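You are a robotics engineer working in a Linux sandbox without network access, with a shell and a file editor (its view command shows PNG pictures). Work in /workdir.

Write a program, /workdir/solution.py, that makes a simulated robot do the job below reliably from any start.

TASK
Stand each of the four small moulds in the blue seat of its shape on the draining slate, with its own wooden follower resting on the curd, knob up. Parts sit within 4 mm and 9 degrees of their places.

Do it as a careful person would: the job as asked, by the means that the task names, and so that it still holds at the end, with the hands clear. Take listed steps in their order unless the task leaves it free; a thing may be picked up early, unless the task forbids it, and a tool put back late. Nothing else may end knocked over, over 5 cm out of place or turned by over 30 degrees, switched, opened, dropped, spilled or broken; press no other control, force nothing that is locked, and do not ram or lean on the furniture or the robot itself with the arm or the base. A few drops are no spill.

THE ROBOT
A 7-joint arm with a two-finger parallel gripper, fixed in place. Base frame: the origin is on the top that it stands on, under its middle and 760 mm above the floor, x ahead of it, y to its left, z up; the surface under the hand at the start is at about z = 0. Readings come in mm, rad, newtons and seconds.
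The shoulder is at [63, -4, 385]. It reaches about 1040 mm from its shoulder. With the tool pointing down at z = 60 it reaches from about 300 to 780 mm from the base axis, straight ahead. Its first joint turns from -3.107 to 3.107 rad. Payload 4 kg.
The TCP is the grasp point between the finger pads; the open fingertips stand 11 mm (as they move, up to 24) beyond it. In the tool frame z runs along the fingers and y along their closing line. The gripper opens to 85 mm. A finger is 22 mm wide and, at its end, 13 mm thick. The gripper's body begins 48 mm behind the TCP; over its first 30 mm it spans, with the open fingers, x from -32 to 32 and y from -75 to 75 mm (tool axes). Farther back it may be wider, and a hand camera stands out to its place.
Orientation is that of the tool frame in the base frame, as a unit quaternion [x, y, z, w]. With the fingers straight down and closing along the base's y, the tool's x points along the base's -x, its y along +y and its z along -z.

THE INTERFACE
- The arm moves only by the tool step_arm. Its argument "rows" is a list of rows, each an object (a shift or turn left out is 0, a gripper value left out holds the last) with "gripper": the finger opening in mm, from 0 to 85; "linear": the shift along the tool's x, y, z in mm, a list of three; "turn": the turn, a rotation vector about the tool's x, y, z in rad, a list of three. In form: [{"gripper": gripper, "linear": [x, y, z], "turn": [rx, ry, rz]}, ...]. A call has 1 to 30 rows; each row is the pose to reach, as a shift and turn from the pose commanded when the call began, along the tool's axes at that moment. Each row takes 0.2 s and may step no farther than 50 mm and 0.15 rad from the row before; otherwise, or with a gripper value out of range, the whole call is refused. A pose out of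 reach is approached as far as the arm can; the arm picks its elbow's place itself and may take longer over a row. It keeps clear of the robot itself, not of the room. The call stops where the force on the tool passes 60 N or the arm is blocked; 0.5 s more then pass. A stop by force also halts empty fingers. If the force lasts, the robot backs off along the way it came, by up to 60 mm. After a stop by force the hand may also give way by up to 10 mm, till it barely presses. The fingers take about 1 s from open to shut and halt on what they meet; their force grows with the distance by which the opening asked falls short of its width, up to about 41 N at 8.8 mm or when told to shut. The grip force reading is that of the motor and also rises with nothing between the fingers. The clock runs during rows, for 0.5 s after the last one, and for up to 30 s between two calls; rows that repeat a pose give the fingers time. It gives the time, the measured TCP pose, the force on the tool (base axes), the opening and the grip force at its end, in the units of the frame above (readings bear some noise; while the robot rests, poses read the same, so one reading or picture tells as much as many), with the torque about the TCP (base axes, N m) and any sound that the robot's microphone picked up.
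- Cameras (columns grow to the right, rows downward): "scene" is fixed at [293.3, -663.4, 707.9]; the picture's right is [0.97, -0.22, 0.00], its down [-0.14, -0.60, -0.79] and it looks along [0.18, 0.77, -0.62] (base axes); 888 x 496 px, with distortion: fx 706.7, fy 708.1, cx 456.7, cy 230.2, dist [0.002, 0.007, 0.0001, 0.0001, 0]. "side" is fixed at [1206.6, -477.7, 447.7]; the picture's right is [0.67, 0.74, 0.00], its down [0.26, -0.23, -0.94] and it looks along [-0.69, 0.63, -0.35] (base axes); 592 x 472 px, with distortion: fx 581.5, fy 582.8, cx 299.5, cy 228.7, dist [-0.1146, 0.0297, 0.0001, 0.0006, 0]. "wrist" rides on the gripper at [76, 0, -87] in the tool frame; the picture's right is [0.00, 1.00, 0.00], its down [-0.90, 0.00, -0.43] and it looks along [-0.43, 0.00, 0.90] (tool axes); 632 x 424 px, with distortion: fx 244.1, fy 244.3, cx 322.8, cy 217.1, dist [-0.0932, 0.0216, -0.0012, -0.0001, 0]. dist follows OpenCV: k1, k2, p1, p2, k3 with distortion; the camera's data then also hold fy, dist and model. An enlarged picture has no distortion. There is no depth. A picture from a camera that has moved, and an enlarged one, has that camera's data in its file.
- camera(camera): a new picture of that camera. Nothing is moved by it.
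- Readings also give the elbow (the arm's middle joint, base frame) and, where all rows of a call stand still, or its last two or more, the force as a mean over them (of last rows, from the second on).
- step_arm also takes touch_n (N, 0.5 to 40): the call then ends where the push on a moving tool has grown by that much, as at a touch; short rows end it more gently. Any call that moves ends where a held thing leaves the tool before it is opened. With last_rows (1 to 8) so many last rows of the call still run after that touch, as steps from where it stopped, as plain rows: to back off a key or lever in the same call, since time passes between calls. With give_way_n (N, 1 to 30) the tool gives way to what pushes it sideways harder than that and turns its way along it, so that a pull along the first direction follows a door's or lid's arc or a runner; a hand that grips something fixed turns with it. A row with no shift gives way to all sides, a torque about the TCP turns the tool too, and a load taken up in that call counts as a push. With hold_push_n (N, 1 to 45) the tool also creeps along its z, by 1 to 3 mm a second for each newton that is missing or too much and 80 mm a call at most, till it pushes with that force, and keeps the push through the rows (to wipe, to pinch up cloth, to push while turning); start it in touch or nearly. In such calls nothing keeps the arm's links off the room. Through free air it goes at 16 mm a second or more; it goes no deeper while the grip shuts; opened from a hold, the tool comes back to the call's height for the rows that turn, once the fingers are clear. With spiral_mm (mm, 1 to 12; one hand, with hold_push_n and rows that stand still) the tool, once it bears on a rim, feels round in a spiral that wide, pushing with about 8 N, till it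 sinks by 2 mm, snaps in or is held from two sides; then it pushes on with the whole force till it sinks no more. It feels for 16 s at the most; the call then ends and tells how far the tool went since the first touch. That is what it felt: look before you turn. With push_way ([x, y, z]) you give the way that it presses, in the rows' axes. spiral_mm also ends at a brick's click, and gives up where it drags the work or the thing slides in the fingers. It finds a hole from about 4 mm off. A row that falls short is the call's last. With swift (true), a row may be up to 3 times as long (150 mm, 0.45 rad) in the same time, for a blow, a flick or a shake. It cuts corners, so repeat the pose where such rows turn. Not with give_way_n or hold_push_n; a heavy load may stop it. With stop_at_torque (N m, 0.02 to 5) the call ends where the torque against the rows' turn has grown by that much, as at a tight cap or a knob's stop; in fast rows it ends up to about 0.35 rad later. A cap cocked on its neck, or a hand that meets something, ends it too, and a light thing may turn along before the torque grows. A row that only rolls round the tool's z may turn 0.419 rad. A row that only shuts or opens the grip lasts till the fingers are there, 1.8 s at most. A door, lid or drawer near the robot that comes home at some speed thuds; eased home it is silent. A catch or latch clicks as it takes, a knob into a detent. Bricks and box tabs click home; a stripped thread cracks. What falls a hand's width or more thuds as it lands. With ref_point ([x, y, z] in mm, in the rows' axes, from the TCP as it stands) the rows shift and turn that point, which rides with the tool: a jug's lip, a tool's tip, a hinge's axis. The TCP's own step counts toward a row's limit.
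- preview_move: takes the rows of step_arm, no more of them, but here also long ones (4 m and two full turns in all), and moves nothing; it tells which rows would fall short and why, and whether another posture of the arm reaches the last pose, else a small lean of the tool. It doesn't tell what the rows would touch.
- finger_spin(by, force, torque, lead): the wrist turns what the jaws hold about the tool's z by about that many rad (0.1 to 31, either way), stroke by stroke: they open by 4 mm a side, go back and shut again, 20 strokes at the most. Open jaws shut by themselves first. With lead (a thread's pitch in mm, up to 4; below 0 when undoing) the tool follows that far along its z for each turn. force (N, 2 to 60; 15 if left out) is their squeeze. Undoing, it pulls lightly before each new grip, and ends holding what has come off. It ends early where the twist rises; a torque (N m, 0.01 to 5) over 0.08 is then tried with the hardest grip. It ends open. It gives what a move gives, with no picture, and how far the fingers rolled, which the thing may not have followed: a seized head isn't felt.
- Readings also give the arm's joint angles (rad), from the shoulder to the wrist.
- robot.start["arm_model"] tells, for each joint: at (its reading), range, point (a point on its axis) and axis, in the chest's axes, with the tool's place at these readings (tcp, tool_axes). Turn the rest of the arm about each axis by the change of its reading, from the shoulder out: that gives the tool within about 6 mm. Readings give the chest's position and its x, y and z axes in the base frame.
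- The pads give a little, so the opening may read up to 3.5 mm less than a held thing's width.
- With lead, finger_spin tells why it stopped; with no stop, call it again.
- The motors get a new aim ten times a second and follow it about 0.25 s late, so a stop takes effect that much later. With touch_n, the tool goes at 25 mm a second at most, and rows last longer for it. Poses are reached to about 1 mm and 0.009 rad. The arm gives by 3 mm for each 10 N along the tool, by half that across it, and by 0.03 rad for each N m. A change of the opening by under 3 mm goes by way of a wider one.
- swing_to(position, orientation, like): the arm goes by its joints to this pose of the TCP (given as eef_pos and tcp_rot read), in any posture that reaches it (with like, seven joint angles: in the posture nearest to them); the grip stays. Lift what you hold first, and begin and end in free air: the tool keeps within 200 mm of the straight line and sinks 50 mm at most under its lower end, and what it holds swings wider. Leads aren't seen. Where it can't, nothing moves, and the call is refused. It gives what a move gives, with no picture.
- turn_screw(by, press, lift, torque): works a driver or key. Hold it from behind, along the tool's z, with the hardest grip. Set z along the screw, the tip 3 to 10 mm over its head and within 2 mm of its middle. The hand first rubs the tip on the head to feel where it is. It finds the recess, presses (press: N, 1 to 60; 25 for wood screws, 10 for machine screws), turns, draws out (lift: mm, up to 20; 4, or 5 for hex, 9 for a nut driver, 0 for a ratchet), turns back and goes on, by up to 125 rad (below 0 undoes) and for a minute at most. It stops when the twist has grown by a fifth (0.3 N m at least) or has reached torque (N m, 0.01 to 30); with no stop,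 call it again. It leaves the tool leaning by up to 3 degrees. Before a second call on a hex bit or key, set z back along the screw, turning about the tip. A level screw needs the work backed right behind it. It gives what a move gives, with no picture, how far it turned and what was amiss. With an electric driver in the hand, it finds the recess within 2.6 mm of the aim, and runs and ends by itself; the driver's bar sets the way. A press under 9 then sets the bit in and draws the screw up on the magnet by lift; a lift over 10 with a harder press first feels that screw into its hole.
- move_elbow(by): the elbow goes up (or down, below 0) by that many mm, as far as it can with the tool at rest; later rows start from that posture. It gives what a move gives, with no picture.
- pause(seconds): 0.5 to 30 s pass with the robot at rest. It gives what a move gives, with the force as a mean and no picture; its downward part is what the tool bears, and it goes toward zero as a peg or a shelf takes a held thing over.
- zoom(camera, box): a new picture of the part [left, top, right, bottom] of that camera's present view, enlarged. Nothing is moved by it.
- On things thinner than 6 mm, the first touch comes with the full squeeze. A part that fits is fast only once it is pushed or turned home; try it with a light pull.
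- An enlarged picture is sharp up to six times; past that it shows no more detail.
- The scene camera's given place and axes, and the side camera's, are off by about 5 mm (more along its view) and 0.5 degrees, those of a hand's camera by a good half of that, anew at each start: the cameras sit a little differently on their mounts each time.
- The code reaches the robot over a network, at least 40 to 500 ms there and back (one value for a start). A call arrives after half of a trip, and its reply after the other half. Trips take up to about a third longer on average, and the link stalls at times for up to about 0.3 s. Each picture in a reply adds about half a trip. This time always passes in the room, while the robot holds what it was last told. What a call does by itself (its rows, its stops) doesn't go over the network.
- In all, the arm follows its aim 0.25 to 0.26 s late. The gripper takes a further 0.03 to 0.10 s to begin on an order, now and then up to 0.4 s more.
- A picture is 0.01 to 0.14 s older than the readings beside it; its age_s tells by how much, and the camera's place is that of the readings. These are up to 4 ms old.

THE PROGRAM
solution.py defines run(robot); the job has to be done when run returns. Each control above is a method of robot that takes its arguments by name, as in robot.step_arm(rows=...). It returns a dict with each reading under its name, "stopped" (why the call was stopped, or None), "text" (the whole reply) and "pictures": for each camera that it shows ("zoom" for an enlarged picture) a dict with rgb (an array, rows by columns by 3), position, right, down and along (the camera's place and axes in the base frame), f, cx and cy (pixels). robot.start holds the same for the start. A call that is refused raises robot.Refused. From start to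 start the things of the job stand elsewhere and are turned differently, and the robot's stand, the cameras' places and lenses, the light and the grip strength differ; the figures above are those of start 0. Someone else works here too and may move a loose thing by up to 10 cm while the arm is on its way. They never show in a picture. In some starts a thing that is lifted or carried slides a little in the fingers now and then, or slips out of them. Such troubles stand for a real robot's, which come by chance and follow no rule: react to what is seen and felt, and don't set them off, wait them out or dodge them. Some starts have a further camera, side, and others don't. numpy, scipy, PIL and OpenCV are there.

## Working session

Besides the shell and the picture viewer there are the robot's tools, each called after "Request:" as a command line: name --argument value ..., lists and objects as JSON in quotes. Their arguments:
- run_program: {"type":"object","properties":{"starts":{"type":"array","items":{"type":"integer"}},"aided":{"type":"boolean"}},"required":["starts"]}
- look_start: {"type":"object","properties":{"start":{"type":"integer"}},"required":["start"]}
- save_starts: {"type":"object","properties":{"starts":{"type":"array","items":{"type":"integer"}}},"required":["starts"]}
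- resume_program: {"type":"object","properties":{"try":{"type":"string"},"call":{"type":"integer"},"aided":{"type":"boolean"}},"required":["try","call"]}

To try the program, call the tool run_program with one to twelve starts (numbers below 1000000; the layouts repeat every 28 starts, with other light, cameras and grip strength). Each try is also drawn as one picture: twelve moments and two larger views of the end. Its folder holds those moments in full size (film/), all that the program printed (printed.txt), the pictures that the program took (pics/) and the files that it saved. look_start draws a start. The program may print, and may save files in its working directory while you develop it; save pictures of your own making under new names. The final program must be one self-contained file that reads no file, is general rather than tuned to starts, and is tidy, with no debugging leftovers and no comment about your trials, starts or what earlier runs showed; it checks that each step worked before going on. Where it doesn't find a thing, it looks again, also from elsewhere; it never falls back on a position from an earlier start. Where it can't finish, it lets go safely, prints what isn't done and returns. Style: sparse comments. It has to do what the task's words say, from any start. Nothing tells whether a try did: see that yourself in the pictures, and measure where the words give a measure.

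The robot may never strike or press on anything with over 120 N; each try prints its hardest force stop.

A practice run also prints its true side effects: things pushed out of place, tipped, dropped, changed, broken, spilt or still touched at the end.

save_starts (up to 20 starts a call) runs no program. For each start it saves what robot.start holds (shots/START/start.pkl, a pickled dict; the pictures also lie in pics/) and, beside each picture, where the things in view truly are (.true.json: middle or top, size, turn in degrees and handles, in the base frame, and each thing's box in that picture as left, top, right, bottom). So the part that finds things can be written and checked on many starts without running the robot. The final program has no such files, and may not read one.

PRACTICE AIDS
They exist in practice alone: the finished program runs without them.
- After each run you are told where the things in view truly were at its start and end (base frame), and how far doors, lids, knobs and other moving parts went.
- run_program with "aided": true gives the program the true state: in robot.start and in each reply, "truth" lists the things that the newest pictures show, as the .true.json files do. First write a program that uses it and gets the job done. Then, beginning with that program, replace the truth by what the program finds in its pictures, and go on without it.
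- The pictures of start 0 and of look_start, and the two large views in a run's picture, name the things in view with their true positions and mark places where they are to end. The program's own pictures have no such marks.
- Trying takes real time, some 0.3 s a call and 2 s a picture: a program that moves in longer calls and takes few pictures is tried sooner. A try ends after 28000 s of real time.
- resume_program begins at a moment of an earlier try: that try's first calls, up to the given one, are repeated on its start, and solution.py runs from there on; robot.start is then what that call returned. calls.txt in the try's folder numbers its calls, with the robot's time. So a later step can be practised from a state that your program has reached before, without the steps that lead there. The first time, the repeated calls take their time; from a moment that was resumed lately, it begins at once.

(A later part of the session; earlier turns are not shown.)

View /workdir/dev/m_scene_12.jpg

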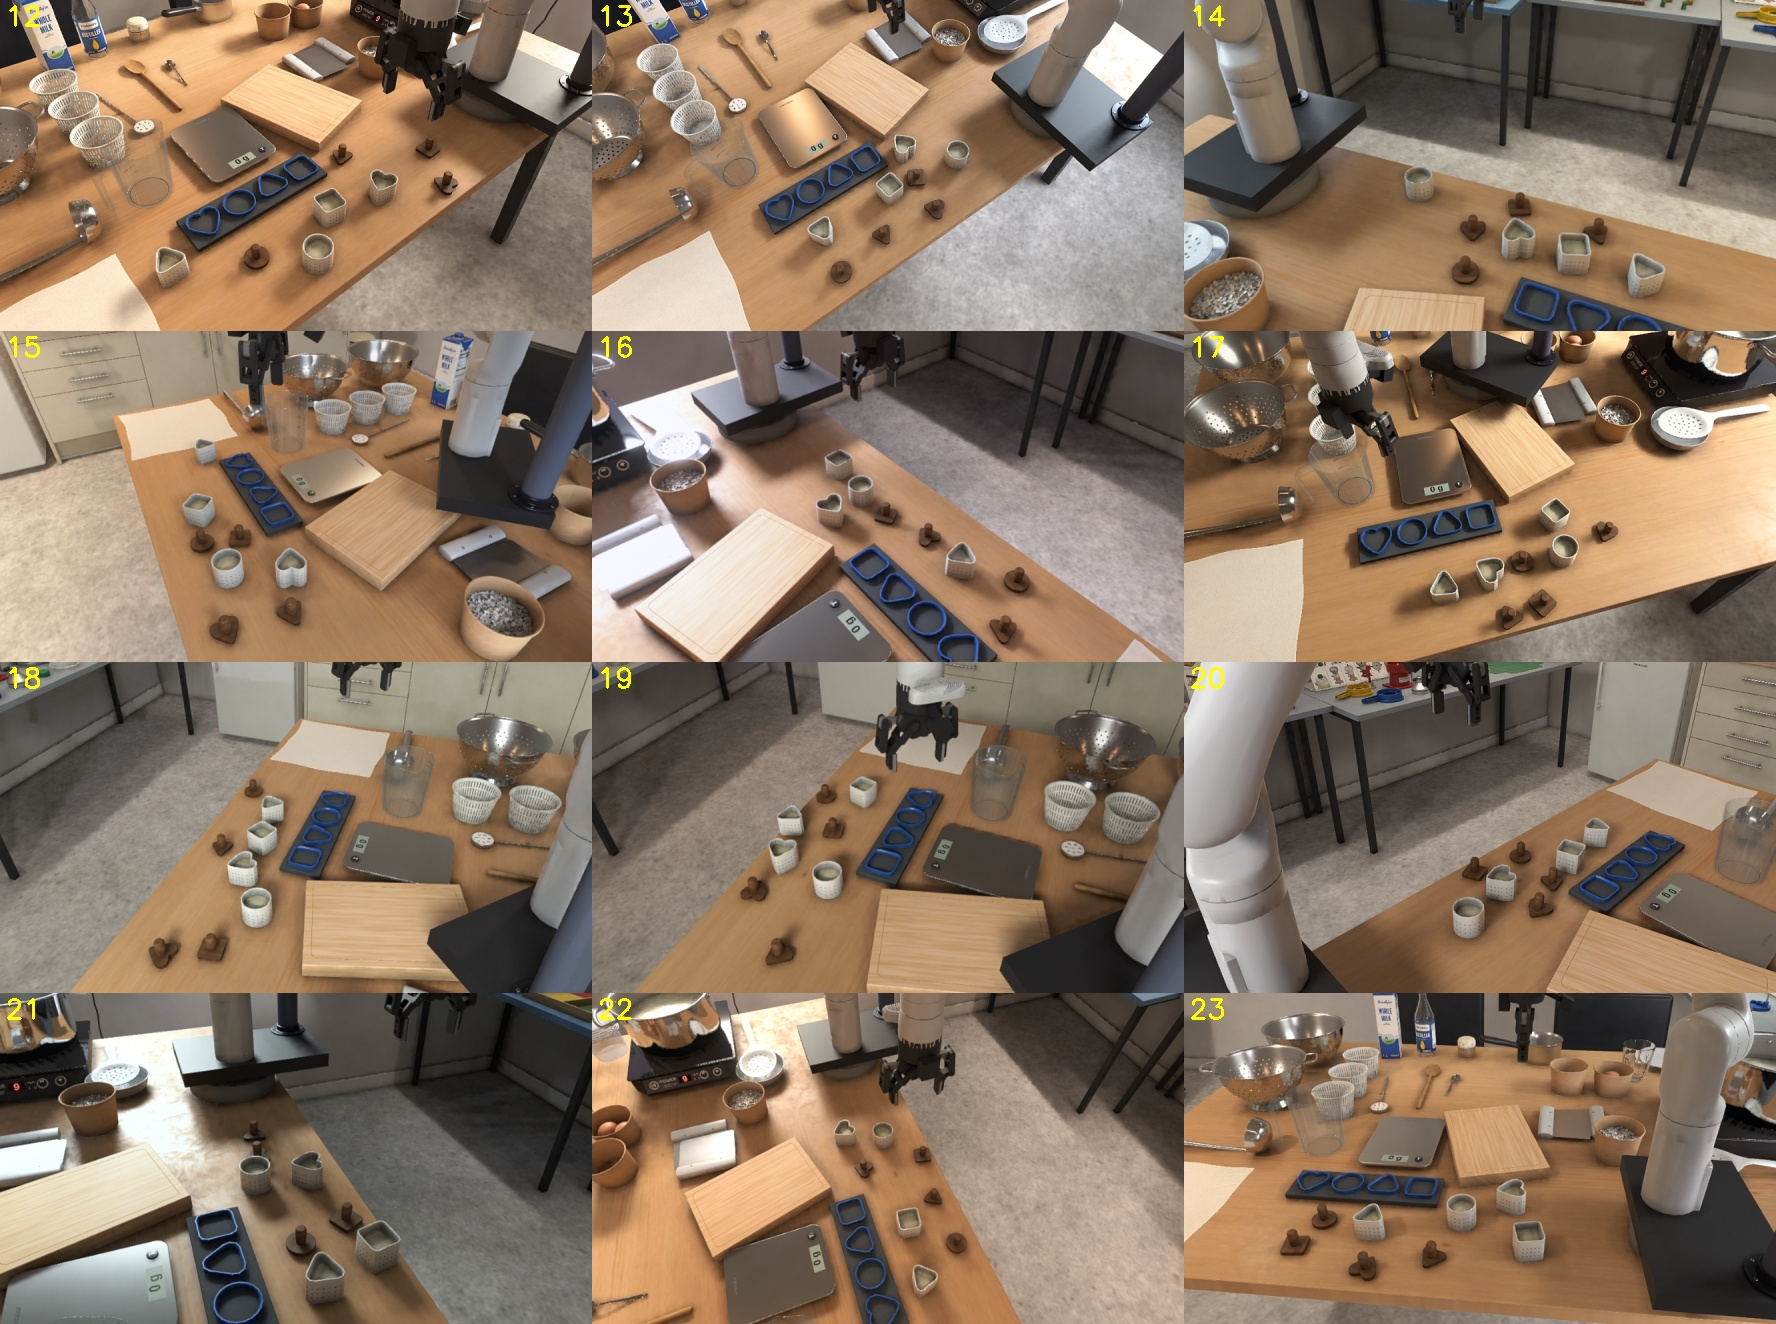

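```bash
cd /workdir; cat > dev/base0.py <<'E'
import pickle, time
import numpy as np, cv2
from scipy.spatial.transform import Rotation as Rot

def rz(a): return Rot.from_rotvec([0,0,a]).as_matrix()
def ry(a): return Rot.from_rotvec([0,a,0]).as_matrix()
def tool(head, lean=0.0):
    return rz(head) @ np.diag([1.,-1.,-1.]) @ ry(lean)

class Arm:
    def __init__(s, robot):
        s.r=robot; s.last=robot.start; s.log=[]
    @property
    def p(s): return np.array(s.last['eef_pos'],float)
    @property
    def R(s): return Rot.from_quat(s.last['tcp_rot']).as_matrix()
    def move(s,p,R,grip=None,step=40,**kw):
        for _ in range(3):
            d=s.R.T@(np.array(p,float)-s.p); w=Rot.from_matrix(s.R.T@R).as_rotvec()
            n=int(max(1,np.ceil(np.linalg.norm(d)/step),np.ceil(np.linalg.norm(w)/0.14)))
            rows=[dict(linear=list(d*i/n),turn=list(w*i/n),**({} if grip is None else {'gripper':grip})) for i in range(1,min(n,30)+1)]
            t=time.time()
            s.last=s.r.step_arm(rows=rows,**kw)
            print('move',np.round(p),'err',np.round(s.p-p,1),np.round(Rot.from_matrix(s.R.T@R).as_rotvec(),4),s.last['stopped'],s.last['joint angles'],list(s.last.get('pictures',{})),'%.1f'%(time.time()-t), s.last['t'])
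            if n<=30: break
    def swing(s,p,R,like=None):
        s.last=s.r.swing_to(position=list(map(float,p)),orientation=list(Rot.from_matrix(R).as_quat()),**({} if like is None else {'like':like}))
        print('swing',s.last['text'])
    def zoom(s,pt,half,tag):
        c=s.r.camera(camera='wrist')
        pic=c['pictures']['wrist']
        v=np.array(pt)-pic['position']; x=v@pic['right']/(v@pic['along']); y=v@pic['down']/(v@pic['along'])
        r2=x*x+y*y; k=1+pic['dist'][0]*r2+pic['dist'][1]*r2*r2
        u,w=pic['cx']+pic['f']*x*k,pic['cy']+pic['f']*y*k
        h=half*pic['f']/(v@pic['along'])
        box=[int(max(0,u-h)),int(max(0,w-h)),int(min(631,u+h)),int(min(423,w+h))]
        t=time.time()
        z=s.r.zoom(camera='wrist',box=box)
        zp=z['pictures']['zoom']
        print('zoom',tag,box,zp['rgb'].shape,{k:v for k,v in zp.items() if k!='rgb'},'%.1f'%(time.time()-t),[k for k in z])
        s.log.append(dict(tag=tag,box=box,full=pic,zoom=zp,p=s.p,R=s.R,truth=c.get('truth')))
E
cat dev/base0.py > solution.py; cat >> solution.py <<'E'
def run(robot):
    a=Arm(robot)
    T={t['name']:t for t in robot.start['truth']}
    print(robot.start['truth'])
    sl=np.array(T['draining slate']['centre']); head=np.arctan2(sl[1],sl[0])
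    a.swing([sl[0]-30*np.cos(head),sl[1]-30*np.sin(head),200],tool(head,0.0),like=[-head,0.5,0,1.5,0,1.1,0])
    def view(pt,head,dist,lean=0.44):
        R=tool(head,lean); cam=np.array(pt,float)+[0,0,dist]
        a.move(cam-R@np.array([76,0,-87.]),R)
    view(sl,head,260); a.zoom(sl,180,'slate')
    print(a.last['text'])
    ax=np.array([np.cos(np.radians(135)),np.sin(np.radians(135)),0])
    for k in (-112,-38,38,112):
        pt=sl+ax*k
        view(pt,head,190); a.zoom(pt,50,'seat%d'%k)
    for n,t in T.items():
        if 'mould' in n or 'follower' in n:
            pt=np.array(t['centre']); h=np.arctan2(pt[1],pt[0])
            view(pt,h,190); a.zoom(pt,42,n)
            R=tool(h,0.0); a.move(pt+np.array([-60*np.cos(h),-60*np.sin(h),85]),R); a.zoom(pt,45,n+' oblique')
    pickle.dump(a.log,open('log.pkl','wb'))
E
```

```text
(no output)
```

Request:
run_program --starts '[4]' --aided true

```text
start 4: the program ran to its end; ended at 56 s after 64 calls; force stops 0; side effects: none; picture: runs/004_start4/film.png
truly, at the start (base frame, mm): heart mould middle [473.0, 455.0, 24.0], turned 77.0 degrees; heart follower middle [595.0, 396.0, 20.0], turned 39.0 degrees; round mould middle [325.0, 469.0, 24.0], turned 154.0 degrees; round follower middle [743.0, 161.0, 20.0], turned 150.0 degrees; triangle mould middle [660.0, 217.0, 24.0], turned 60.0 degrees; triangle follower middle [395.0, 583.0, 20.0], turned 114.0 degrees; square mould middle [561.0, 324.0, 24.0], turned 148.0 degrees; square follower middle [384.0, 373.0, 20.0], turned 148.0 degrees; kitchen scale tare button middle [397.0, 177.0, 19.0], slid to -0.0 (shut 0.0, open 2.0); wooden board middle [215.0, 220.0, 15.0], turned 151.0 degrees; kitchen scale middle [375.0, 78.0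, 9.0], turned 135.0 degrees; draining slate middle [532.0, 186.0, 12.0], turned 135.0 degrees; measuring jug middle [544.0, -50.0, 73.0], turned -25.0 degrees
truly, at the end (base frame, mm): heart mould middle [473.0, 455.0, 24.0], turned 77.0 degrees; heart follower middle [595.0, 396.0, 20.0], turned 39.0 degrees; round mould middle [325.0, 469.0, 24.0], turned 154.0 degrees; round follower middle [743.0, 161.0, 20.0], turned 150.0 degrees; triangle mould middle [660.0, 217.0, 24.0], turned 60.0 degrees; triangle follower middle [395.0, 583.0, 20.0], turned 114.0 degrees; square mould middle [561.0, 324.0, 24.0], turned 148.0 degrees; square follower middle [384.0, 373.0, 20.0], turned 148.0 degrees; kitchen scale tare button middle [397.0, 177.0, 19.0], slid to -0.0 (shut 0.0, open 2.0); wooden board middle [215.0, 220.0, 15.0], turned 151.0 degrees; draining slate middle [532.0, 186.0, 12.0], turned 135.0 degrees; kitchen scale middle [375.0, 78.0, 9.0], turned 135.0 degrees; dough scraper middle [5.0, 262.0, 9.0], turned 132.0 degrees; paper cup of salt middle [16.0, 436.0, 40.0], turned -125.0 degrees; dough scraper middle [-36.0, 281.0, 6.0], turned -46.0 degrees; measuring jug middle [544.0, -50.0, 73.0], turned -25.0 degrees
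truly, parts that move: kitchen scale tare button slides from 0 (shut) to 2 (open) mm: -0 at the start, -0 to -0 on the way, -0 at the end
.169] [] 0.8 45.5
zoom triangle follower oblique [254, 62, 389, 197] (421, 632, 3) {'position': array([406.1, 595.6, 192.6]), 'right': array([ 0.8271, -0.562 , -0.007 ]), 'down': array([-0.5055, -0.7493,  0.4279]), 'along': array([-0.2457, -0.3504, -0.9038]), 'f': 727.4, 'cx': 320.0, 'cy': 481.1, 'age_s': 0.05} 0.8 ['stopped', 'text', '2.98 times; it has an f, cx and cy of its own', 'truth', 'pictures']
move [534. 308. 103.] err [1.1 0.5 1.3] [ 0.0019 -0.0036  0.0099] None [0.628, 0.819, 0.054, 1.911, 0.175, -0.031, -0.243] [] 1.2 48.9
zoom square mould [267, 164, 374, 271] (421, 632, 3) {'position': array([562. , 325.1, 214.9]), 'right': array([ 0.5075, -0.8616,  0.006 ]), 'down': array([-8.617e-01, -5.075e-01,  8.000e-04]), 'along': array([ 0.0023, -0.0055, -1.    ]), 'f': 953.6, 'cx': 325.2, 'cy': 208.8, 'age_s': 0.03} 0.9 ['stopped', 'text', '3.91 times; it has an f, cx and cy of its own', 'truth', 'pictures']
move [509. 294. 109.] err [-0.  -0.1 -0.6] [-0.0024  0.0014  0.0002] None [0.506, 0.894, -0.119, 1.515, 0.133, 0.742, -0.155] [] 1.3 51.4
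zoom square mould oblique [252, 60, 389, 196] (421, 632, 3) {'position': array([575.6, 330.8, 194.8]), 'right': array([ 0.5007, -0.8656, -0.0027]), 'down': array([-0.7804, -0.4528,  0.4312]), 'along': array([-0.3745, -0.2138, -0.9022]), 'f': 720.8, 'cx': 323.0, 'cy': 483.6, 'age_s': 0.041} 1.0 ['stopped', 'text', '2.95 times; it has an f, cx and cy of its own', 'truth', 'pictures']
move [361. 351.  99.] err [1.2 1.4 1.9] [-0.0003 -0.0021 -0.0042] None [1.007, 0.754, 0.152, 2.25, 0.14, -0.297, -0.295] [] 1.1 53.5
zoom square follower [269, 164, 376, 271] (421, 632, 3) {'position': array([385.4, 374. , 211.6]), 'right': array([ 0.6948, -0.7191, -0.0025]), 'down': array([-0.7191, -0.6948,  0.0046]), 'along': array([-0.0051, -0.0013, -1.    ]), 'f': 953.6, 'cx': 316.9, 'cy': 208.8, 'age_s': 0.034} 1.0 ['stopped', 'text', '3.91 times; it has an f, cx and cy of its own', 'truth', 'pictures']
move [341. 331. 105.] err [ 0.5 -1.  -0.7] [ 0.      0.     -0.0039] None [0.785, 0.759, -0.112, 1.902, 0.162, 0.489, -0.241] [] 0.9 55.5
zoom square follower oblique [251, 59, 388, 195] (421, 632, 3) {'position': array([396.2, 382. , 190.4]), 'right': array([ 6.953e-01, -7.187e-01, -3.000e-04]), 'down': array([-0.6488, -0.6277,  0.4301]), 'along': array([-0.3094, -0.2988, -0.9027]), 'f': 720.4, 'cx': 326.2, 'cy': 486.4, 'age_s': 0.056} 1.0 ['stopped', 'text', '2.95 times; it has an f, cx and cy of its own', 'truth', 'pictures']
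```

```bash
cd /workdir; ls runs/004_start4 runs/004_start4/pics | head -30; grep -v '^zoom' runs/004_start4/printed.txt | cut -c1-260 | head -60; head -8 runs/004_start4/calls.txt | cut -c1-200; python3 - <<'E'
import pickle, cv2, numpy as np
L=pickle.load(open('/workdir/runs/004_start4/log.pkl','rb'))
ims=[cv2.resize(l['zoom']['rgb'][...,::-1],(632,421)) for l in L]
cv2.imwrite('/workdir/dev/a.jpg',np.vstack([np.hstack(ims[0:3]),np.hstack(ims[3:5]+[cv2.resize(L[0]['full']['rgb'][...,::-1],(632,421))])]))
ims=[i[:,105:527] for i in ims[5:]]
cv2.imwrite('/workdir/dev/b.jpg',np.vstack([np.hstack(ims[i:i+4]) for i in range(0,16,4)]))
E
```

```text
runs/004_start4:
calls.txt
film
film.png
log.pkl
pics
printed.txt
solution.py

runs/004_start4/pics:
000_scene.json
000_scene.png
000_side.json
000_side.png
000_wrist.json
000_wrist.png
004_wrist.json
004_wrist.png
005_zoom.json
005_zoom.png
007_wrist.json
007_wrist.png
008_zoom.json
008_zoom.png
011_wrist.json
011_wrist.png
012_zoom.json
012_zoom.png
014_wrist.json
014_wrist.png
[{'name': 'heart mould', 'centre': [473.0, 455.0, 24.0], 'size': [57.0, 56.0, 48.0], 'yaw': 77.0, 'tilt': 0, 'foot_top_z': [0.0, 48.0]}, {'name': 'heart follower', 'centre': [595.0, 396.0, 20.0], 'size': [49.0, 48.0, 39.0], 'yaw': 39.0, 'tilt': 0, 'foot_top_z'
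swing t: 8.6
eef_pos: [504.1, 176.6, 199.9]
tcp_rot: [0.986, 0.168, -0.002, 0.001]
force: [-0.4, 0.7, -0.1]
torque: [0.02, -0.02, -0.02]
grip_width: 85.3
finger_force: 0.1
joint angles: [0.124, 0.677, -0.396, 1.676, 0.326, 0.859, -0.321]
elbow: [317.5, 27.6, 716.4]
chest position: [0.1, 0.0, 384.7]
chest axes: [[1.0, 0.0, 0.0], [0.0, 1.0, 0.0], [0.0, 0.0, 1.0]]
move [502. 176. 161.] err [ 0.4 -0.3  0.2] [-0.0036 -0.0045 -0.0035] None [0.499, 0.588, 0.154, 2.201, 0.635, -0.108, -0.705] [] 1.8 10.3
t: 10.3
eef_pos: [502.5, 175.2, 161.1]
tcp_rot: [0.962, 0.162, 0.217, -0.039]
force: [-0.7, -0.6, -0.3]
torque: [-0.03, -0.01, -0.03]
grip_width: 85.3
finger_force: 0.1
joint angles: [0.499, 0.588, 0.154, 2.201, 0.635, -0.108, -0.705]
elbow: [266.1, 104.8, 734.6]
joints allow a turn about the tool's z of: [4.363, -4.712]
chest position: [0.1, 0.0, 384.7]
chest axes: [[1.0, 0.0, 0.0], [0.0, 1.0, 0.0], [0.0, 0.0, 1.0]]
move [581.  96.  91.] err [-0.6  0.8  1. ] [ 0.0011  0.0004 -0.0004] None [0.185, 0.817, 0.075, 2.026, 0.789, -0.19, -0.62] [] 1.4 12.8
move [529. 149.  91.] err [ 0.2 -1.7 -1.5] [ 0.0011  0.0004 -0.0004] None [0.457, 0.805, 0.232, 2.162, 0.583, -0.307, -0.595] [] 1.2 15.0
move [475. 202.  91.] err [-0.6  1.2  2.7] [ 0.0011  0.0004 -0.0004] None [0.73, 0.789, 0.309, 2.257, 0.374, -0.339, -0.604] [] 1.0 16.4
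move [423. 255.  91.] err [-0.7 -0.1 -1.5] [ 0.0011  0.0004 -0.0004] None [0.983, 0.805, 0.351, 2.3, 0.185, -0.34, -0.639] [] 0.7 17.8
move [450. 433. 103.] err [ 2.3 -0.1 -2.4] [0.0001 0.0013 0.0026] None [0.881, 0.846, 0.044, 1.84, 0.393, 0.021, -0.48] [] 1.0 19.8
move [430. 413. 109.] err [-1.5 -0.   1.4] [-0.0041 -0.006   0.0028] None [0.712, 0.923, -0.227, 1.454, 0.255, 0.785, -0.262] [] 1.1 21.6
move [569. 378.  99.] err [-2.5  1.8  1. ] [-0.0026  0.0075  0.0026] None [0.635, 0.908, -0.031, 1.655, 0.321, 0.155, -0.367] [] 0.7 23.4
move [545. 363. 105.] err [ 0.9 -1.7 -0.8] [ 0.0075 -0.004  -0.0051] None [0.555, 1.025, -0.175, 1.218, 0.197, 0.913, -0.185] [] 1.1 25.4
move [307. 443. 103.] err [ 0.7  0.8 -1.5] [ 0.001  -0.0038 -0.0034] None [1.208, 0.78, 0.159, 2.108, 0.243, -0.187, -0.405] [] 1.3 27.7
move [291. 420. 109.] err [ 0.5 -1.8  0.8] [-0.0028  0.0053  0.    ] None [0.96, 0.808, -0.155, 1.738, 0.188, 0.614, -0.258] [] 1.0 29.5
move [712. 154.  99.] err [1.1 2.1 2.8] [-0.0024 -0.0002  0.0038] None [0.216, 0.956, -0.035, 1.511, 0.143, 0.236, -0.145] [] 1.8 33.9
move [684. 148. 105.] err [-0.4 -1.1 -0.4] [ 0.0028 -0.0077 -0.0009] None [0.19, 1.091, -0.096, 1.04, 0.103, 1.009, -0.077] [] 0.9 36.4
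move [630. 207. 103.] err [-0.4  2.4 -0. ] [-0.0016  0.0029  0.0008] None [0.354, 0.867, -0.005, 1.759, 0.237, 0.079, -0.271] [] 1.0 38.5
move [603. 198. 109.] err [-0.2 -0.6 -0.7] [-0.0023  0.0017  0.0018] None [0.276, 0.963, -0.133, 1.342, 0.143, 0.846, -0.127] [] 0.8 40.5
move [377. 557.  99.] err [-0.8 -1.1 -1.6] [ 0.0069  0.0025 -0.0034] None [1.079, 0.922, 0.007, 1.634, 0.274, 0.159, -0.365] [] 1.5 43.7
move [361. 533. 105.] err [1.1 0.8 1. ] [-0.008  -0.002  -0.0015] None [0.981, 1.035, -0.145, 1.176, 0.145, 0.935, -0.169] [] 0.8 45.5
move [534. 308. 103.] err [1.1 0.5 1.3] [ 0.0019 -0.0036  0.0099] None [0.628, 0.819, 0.054, 1.911, 0.175, -0.031, -0.243] [] 1.2 48.9
move [509. 294. 109.] err [-0.  -0.1 -0.6] [-0.0024  0.0014  0.0002] None [0.506, 0.894, -0.119, 1.515, 0.133, 0.742, -0.155] [] 1.3 51.4
move [361. 351.  99.] err [1.2 1.4 1.9] [-0.0003 -0.0021 -0.0042] None [1.007, 0.754, 0.152, 2.25, 0.14, -0.297, -0.295] [] 1.1 53.5
move [341. 331. 105.] err [ 0.5 -1.  -0.7] [ 0.      0.     -0.0039] None [0.785, 0.759, -0.112, 1.902, 0.162, 0.489, -0.241] [] 0.9 55.5
1 8.6 s swing_to
2 10.3 s step_arm
3 10.4 s camera
4 10.6 s zoom
5 12.8 s step_arm
6 12.9 s camera
7 13.1 s zoom
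8 15.0 s step_arm
```

View /workdir/dev/a.jpg

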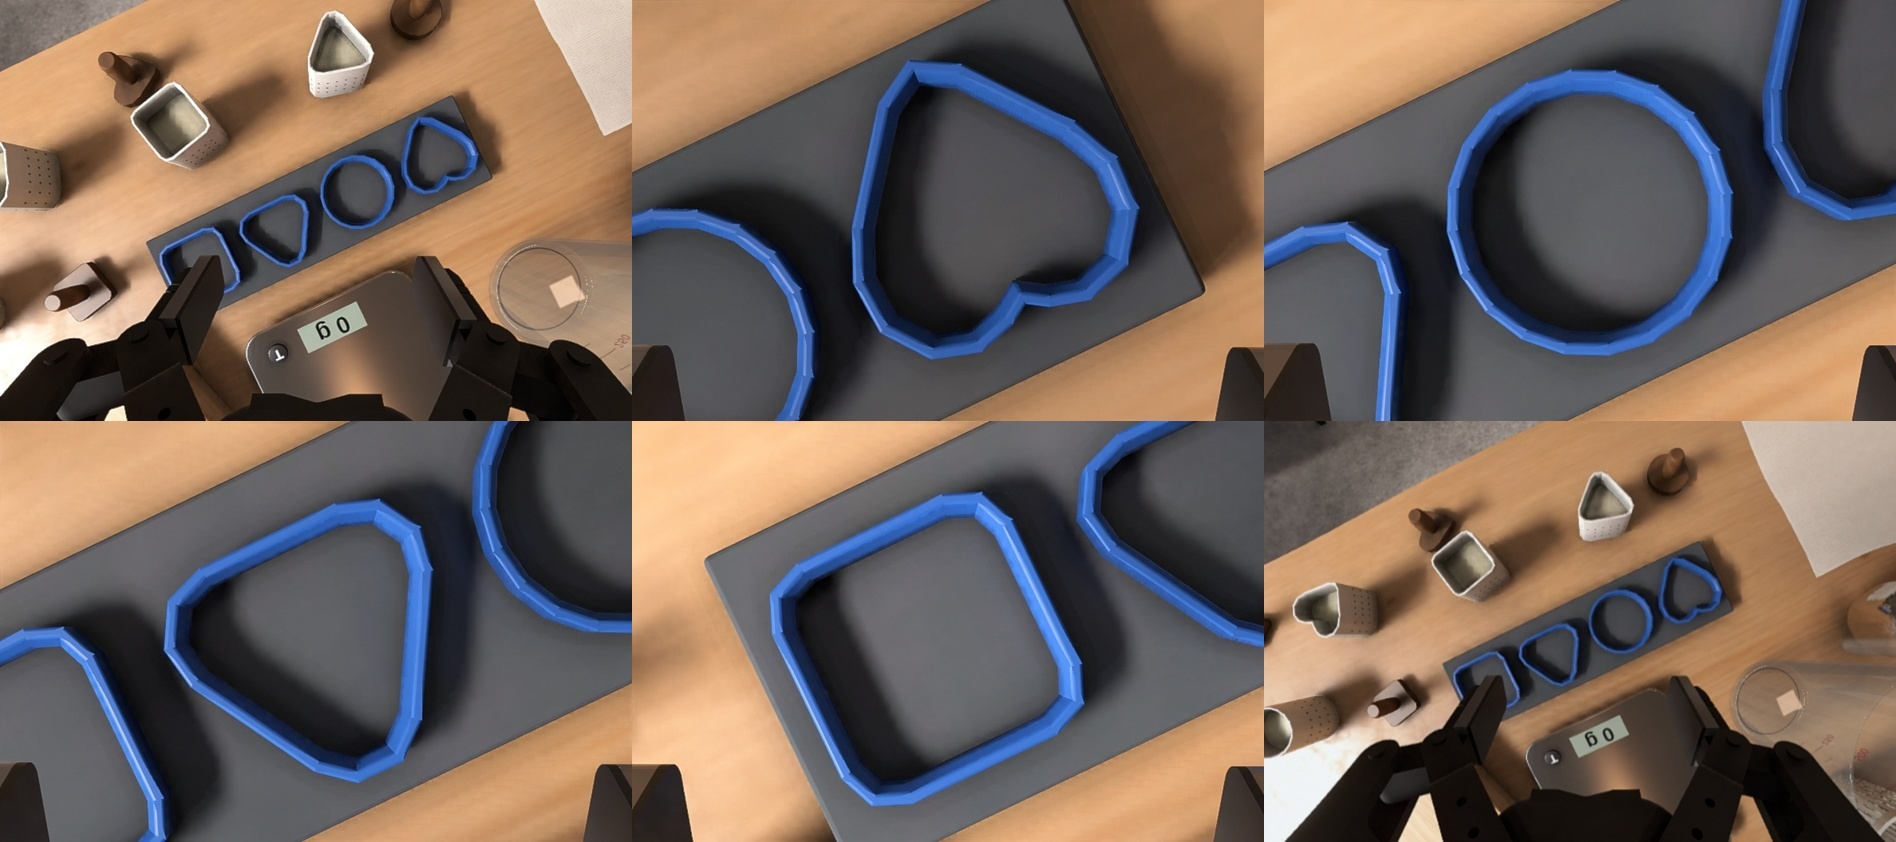

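View /workdir/dev/b.jpg

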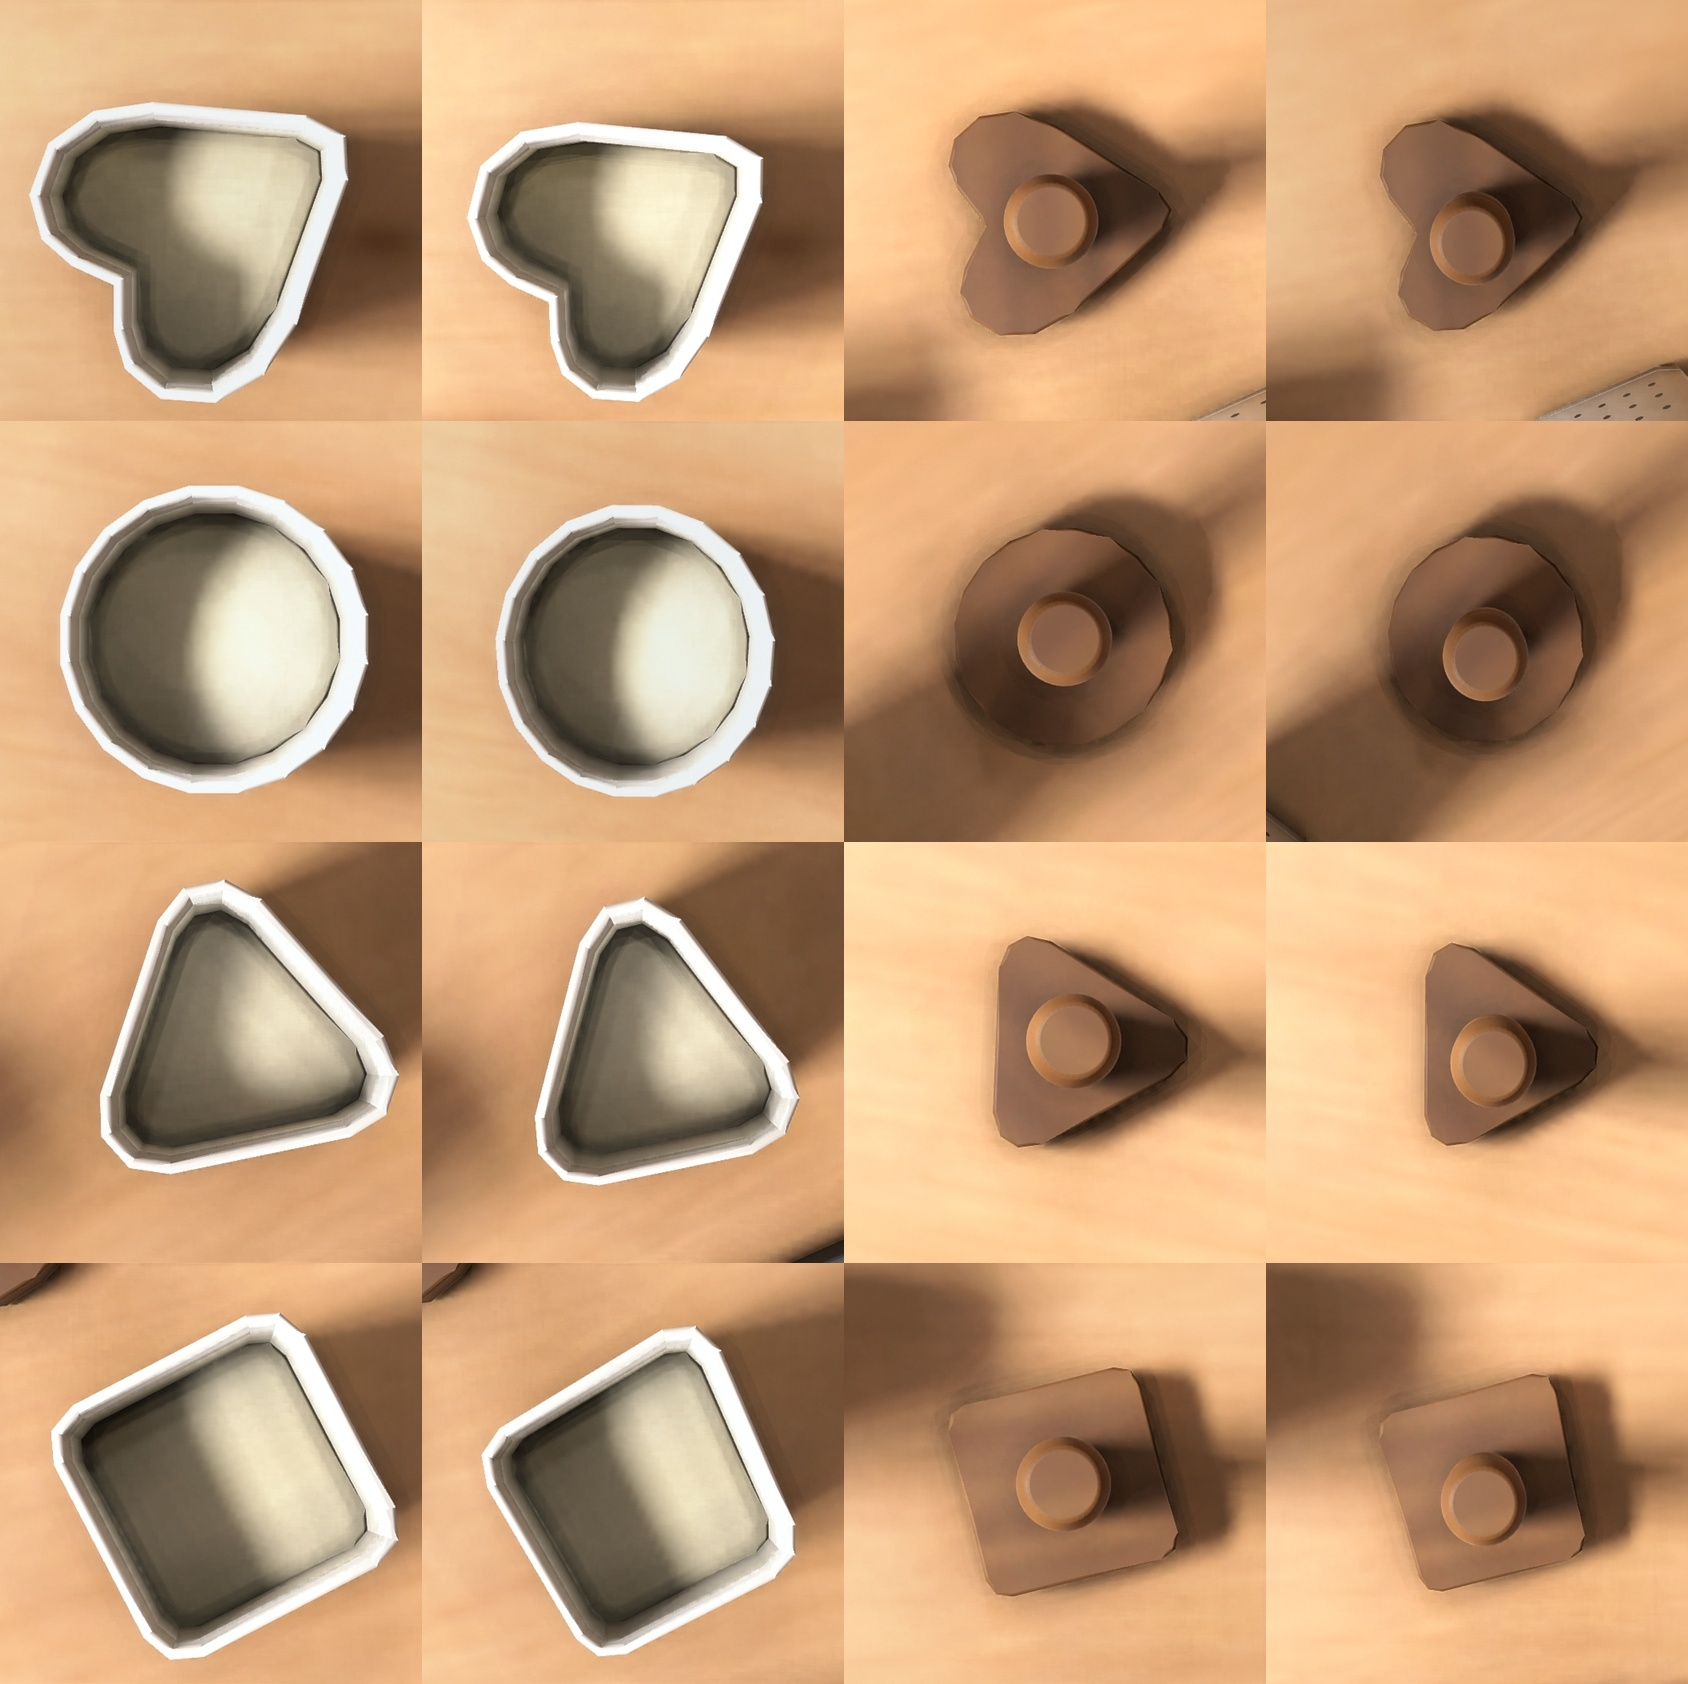

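```bash
cd /workdir; cat dev/base0.py > solution.py; cat >> solution.py <<'E'
def fixed_zoom(a,cam,pt,tag,w=55):
    pic=a.r.start['pictures'][cam]
    v=np.array(pt)-pic['position']; x=v@pic['right']/(v@pic['along']); y=v@pic['down']/(v@pic['along'])
    r2=x*x+y*y; k=1+pic['dist'][0]*r2+pic['dist'][1]*r2*r2
    u,t=pic['cx']+pic['f']*x*k,pic['cy']+pic['f']*y*k
    try:
        z=a.r.zoom(camera=cam,box=[int(u-w),int(t-w*.7),int(u+w),int(t+w*.7)])
    except a.r.Refused as e:
        print('refused',e); return
    a.log.append(dict(tag=tag+' '+cam,zoom=z['pictures']['zoom']))
def run(robot):
    a=Arm(robot)
    T={t['name']:t for t in robot.start['truth']}
    for n,t in T.items():
        if 'mould' in n or 'follower' in n:
            fixed_zoom(a,'side',t['centre'],n,48)
    sl=np.array(T['draining slate']['centre']); head=np.arctan2(sl[1],sl[0])
    a.swing([sl[0]-30*np.cos(head),sl[1]-30*np.sin(head),200],tool(head,0.0),like=[-head,0.5,0,1.5,0,1.1,0])
    def view(pt,head,dist,lean,off):
        R=tool(head,lean); d=np.array([np.cos(head)*np.sin(off),np.sin(head)*np.sin(off),np.cos(off)])
        cam=np.array(pt,float)+d*dist
        for _ in range(1): a.move(cam-R@np.array([76,0,-87.]),R)
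    ax=np.array([np.cos(np.radians(135)),np.sin(np.radians(135)),0])
    pts=[('seat%d'%k,sl+ax*k,48) for k in (-112,-38,38,112)]+[(n,np.array(t['centre']),40) for n,t in T.items() if 'mould' in n or 'follower' in n]
    for dh,lean,off,dist in ((0,0.44,0,200),(1.3,0.0,0.6,250),(-1.3,0.0,0.6,250)):
        for n,pt,half in pts:
            h=np.arctan2(pt[1],pt[0])+dh
            view(pt,h,dist,lean,off); a.zoom(pt,half,n)
    pickle.dump(a.log,open('log.pkl','wb'))
E
```

```text
(no output)
```

Request:
run_program --starts '[27]' --aided true

```text
start 27: the program ran to its end; ended at 93 s after 117 calls; force stops 0; side effects: none; picture: runs/005_start27/film.png
truly, at the start (base frame, mm): heart mould middle [714.0, 170.0, 24.0], turned 165.0 degrees; heart follower middle [292.0, 509.0, 20.0], turned 87.0 degrees; round mould middle [384.0, 418.0, 24.0], turned 80.0 degrees; round follower middle [514.0, 394.0, 20.0], turned 139.0 degrees; triangle mould middle [603.0, 256.0, 24.0], turned 116.0 degrees; triangle follower middle [595.0, 413.0, 20.0], turned -139.0 degrees; square mould middle [488.0, 493.0, 24.0], turned 90.0 degrees; square follower middle [541.0, 307.0, 20.0], turned -54.0 degrees; measuring jug middle [544.0, -50.0, 73.0], turned -25.0 degrees; ricotta basket middle [435.0, -180.0, 36.0], turned 135.0 degrees; ladle middle [746.0, -202.0, 44.0], turned 137.0 degrees; colander middle [552.0, -368.0, 63.0], turned 155.0 degrees; dial thermometer middle [280.0, -204.0, 6.0], turned -125.0 degrees; ricotta basket middle [346.0, -276.0, 36.0], turned 152.0 degrees; kitchen scale middle [375.0, 78.0, 9.0], turned 135.0 degrees; draining slate middle [532.0, 186.0, 12.0], turned 135.0 degrees
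truly, at the end (base frame, mm): heart mould middle [714.0, 170.0, 24.0], turned 165.0 degrees; heart follower middle [292.0, 509.0, 20.0], turned 87.0 degrees; round mould middle [384.0, 418.0, 24.0], turned 80.0 degrees; round follower middle [514.0, 394.0, 20.0], turned 139.0 degrees; triangle mould middle [603.0, 256.0, 24.0], turned 116.0 degrees; triangle follower middle [595.0, 413.0, 20.0], turned -139.0 degrees; square mould middle [488.0, 493.0, 24.0], turned 90.0 degrees; square follower middle [541.0, 307.0, 20.0], turned -54.0 degrees; draining slate middle [532.0, 186.0, 12.0], turned 135.0 degrees; kitchen scale tare button middle [397.0, 177.0, 19.0], slid to -0.0 (shut 0.0, open 2.0); kitchen scale middle [375.0, 78.0, 9.0], turned 135.0 degrees; measuring jug middle [544.0, -50.0, 73.0], turned -25.0 degrees; wooden board middle [215.0, 220.0, 15.0], turned 151.0 degrees; ladle middle [746.0, -202.0, 44.0], turned 137.0 degrees
truly, parts that move: kitchen scale tare button slides from 0 (shut) to 2 (open) mm: -0 at the start, -0 to -0 on the way, -0 at the end
.209, 1.127, 0.208, 1.03, -1.382] [] 0.7 83.4
zoom round follower [282, 217, 361, 296] (421, 632, 3) {'position': array([627.3, 308.5, 225.9]), 'right': array([-0.6018, -0.7986,  0.0013]), 'down': array([-0.7219,  0.5447,  0.4269]), 'along': array([-0.3416,  0.256 , -0.9043]), 'f': 1285.2, 'cx': 322.8, 'cy': 0.4, 'age_s': 0.116} 0.7 ['stopped', 'text', '5.27 times; it has an f, cx and cy of its own', 'truth', 'pictures']
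move [644. 205. 143.] err [ 0.3 -0.6  0.8] [ 0.0001 -0.0045  0.0007] None [0.257, 0.995, -0.175, 1.131, 0.175, 1.028, -1.342] [] 0.8 85.6
zoom triangle mould [282, 218, 361, 297] (421, 632, 3) {'position': array([690.7, 144. , 230.6]), 'right': array([-0.7825, -0.6226,  0.0009]), 'down': array([-0.5635,  0.7086,  0.4247]), 'along': array([-0.2651,  0.3318, -0.9053]), 'f': 1285.2, 'cx': 322.8, 'cy': -4.9, 'age_s': 0.115} 0.7 ['stopped', 'text', '5.27 times; it has an f, cx and cy of its own', 'truth', 'pictures']
move [645. 371. 139.] err [-1.2  0.3 -0.3] [ 0.0038 -0.0014 -0.0002] None [0.517, 1.206, -0.178, 0.658, 0.176, 1.29, -1.323] [] 0.8 87.9
zoom triangle follower [282, 216, 361, 295] (421, 632, 3) {'position': array([703.4, 321.1, 226.3]), 'right': array([-6.398e-01, -7.685e-01, -5.000e-04]), 'down': array([-0.6944,  0.5777,  0.4291]), 'along': array([-0.3295,  0.2749, -0.9032]), 'f': 1286.7, 'cx': 322.8, 'cy': 5.6, 'age_s': 0.091} 0.7 ['stopped', 'text', '5.27 times; it has an f, cx and cy of its own', 'truth', 'pictures']
move [545. 461. 143.] err [0.9 0.3 0.6] [-0.0024 -0.0014  0.0021] None [0.677, 1.127, -0.232, 0.834, 0.227, 1.196, -1.37] [] 0.7 90.2
zoom square mould [283, 217, 362, 296] (421, 632, 3) {'position': array([612.6, 423. , 229.8]), 'right': array([-0.4878, -0.8729, -0.0037]), 'down': array([-0.7891,  0.4391,  0.4294]), 'along': array([-0.3732,  0.2124, -0.9031]), 'f': 1285.2, 'cx': 317.3, 'cy': 0.4, 'age_s': 0.116} 0.7 ['stopped', 'text', '5.27 times; it has an f, cx and cy of its own', 'truth', 'pictures']
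move [587. 261. 139.] err [-0.2 -0.5 -0.9] [-0.0048  0.0041 -0.002 ] None [0.367, 0.937, -0.169, 1.288, 0.164, 0.925, -1.354] [] 0.8 92.6
zoom square follower [282, 217, 362, 297] (421, 632, 3) {'position': array([640. , 204.7, 224. ]), 'right': array([-0.7079, -0.7063, -0.0029]), 'down': array([-0.638 ,  0.6378,  0.4314]), 'along': array([-0.3029,  0.3073, -0.9022]), 'f': 1269.3, 'cx': 320.1, 'cy': 0.4, 'age_s': 0.115} 0.7 ['stopped', 'text', '5.20 times; it has an f, cx and cy of its own', 'truth', 'pictures']
```

```bash
cd /workdir; python3 - <<'E'
import pickle, cv2, numpy as np
L=pickle.load(open('/workdir/runs/005_start27/log.pkl','rb'))
print([(i,l['tag'],l['zoom']['rgb'].shape) for i,l in enumerate(L)][:10])
ims=[cv2.resize(l['zoom']['rgb'][...,::-1],(480,380)) for l in L[:8]]
cv2.imwrite('/workdir/dev/a.jpg',np.vstack([np.hstack(ims[0:4]),np.hstack(ims[4:8])]))
ims=[l['zoom']['rgb'][:,105:527,::-1] for l in L[20:32]]
cv2.imwrite('/workdir/dev/b.jpg',np.vstack([np.hstack(ims[i:i+4]) for i in range(0,12,4)]))
E
```

```text
[(0, 'heart mould side', (476, 592, 3)), (1, 'heart follower side', (476, 592, 3)), (2, 'round mould side', (476, 592, 3)), (3, 'round follower side', (476, 592, 3)), (4, 'triangle mould side', (476, 592, 3)), (5, 'triangle follower side', (476, 592, 3)), (6, 'square mould side', (476, 592, 3)), (7, 'square follower side', (476, 592, 3)), (8, 'seat-112', (421, 632, 3)), (9, 'seat-38', (421, 632, 3))]
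```

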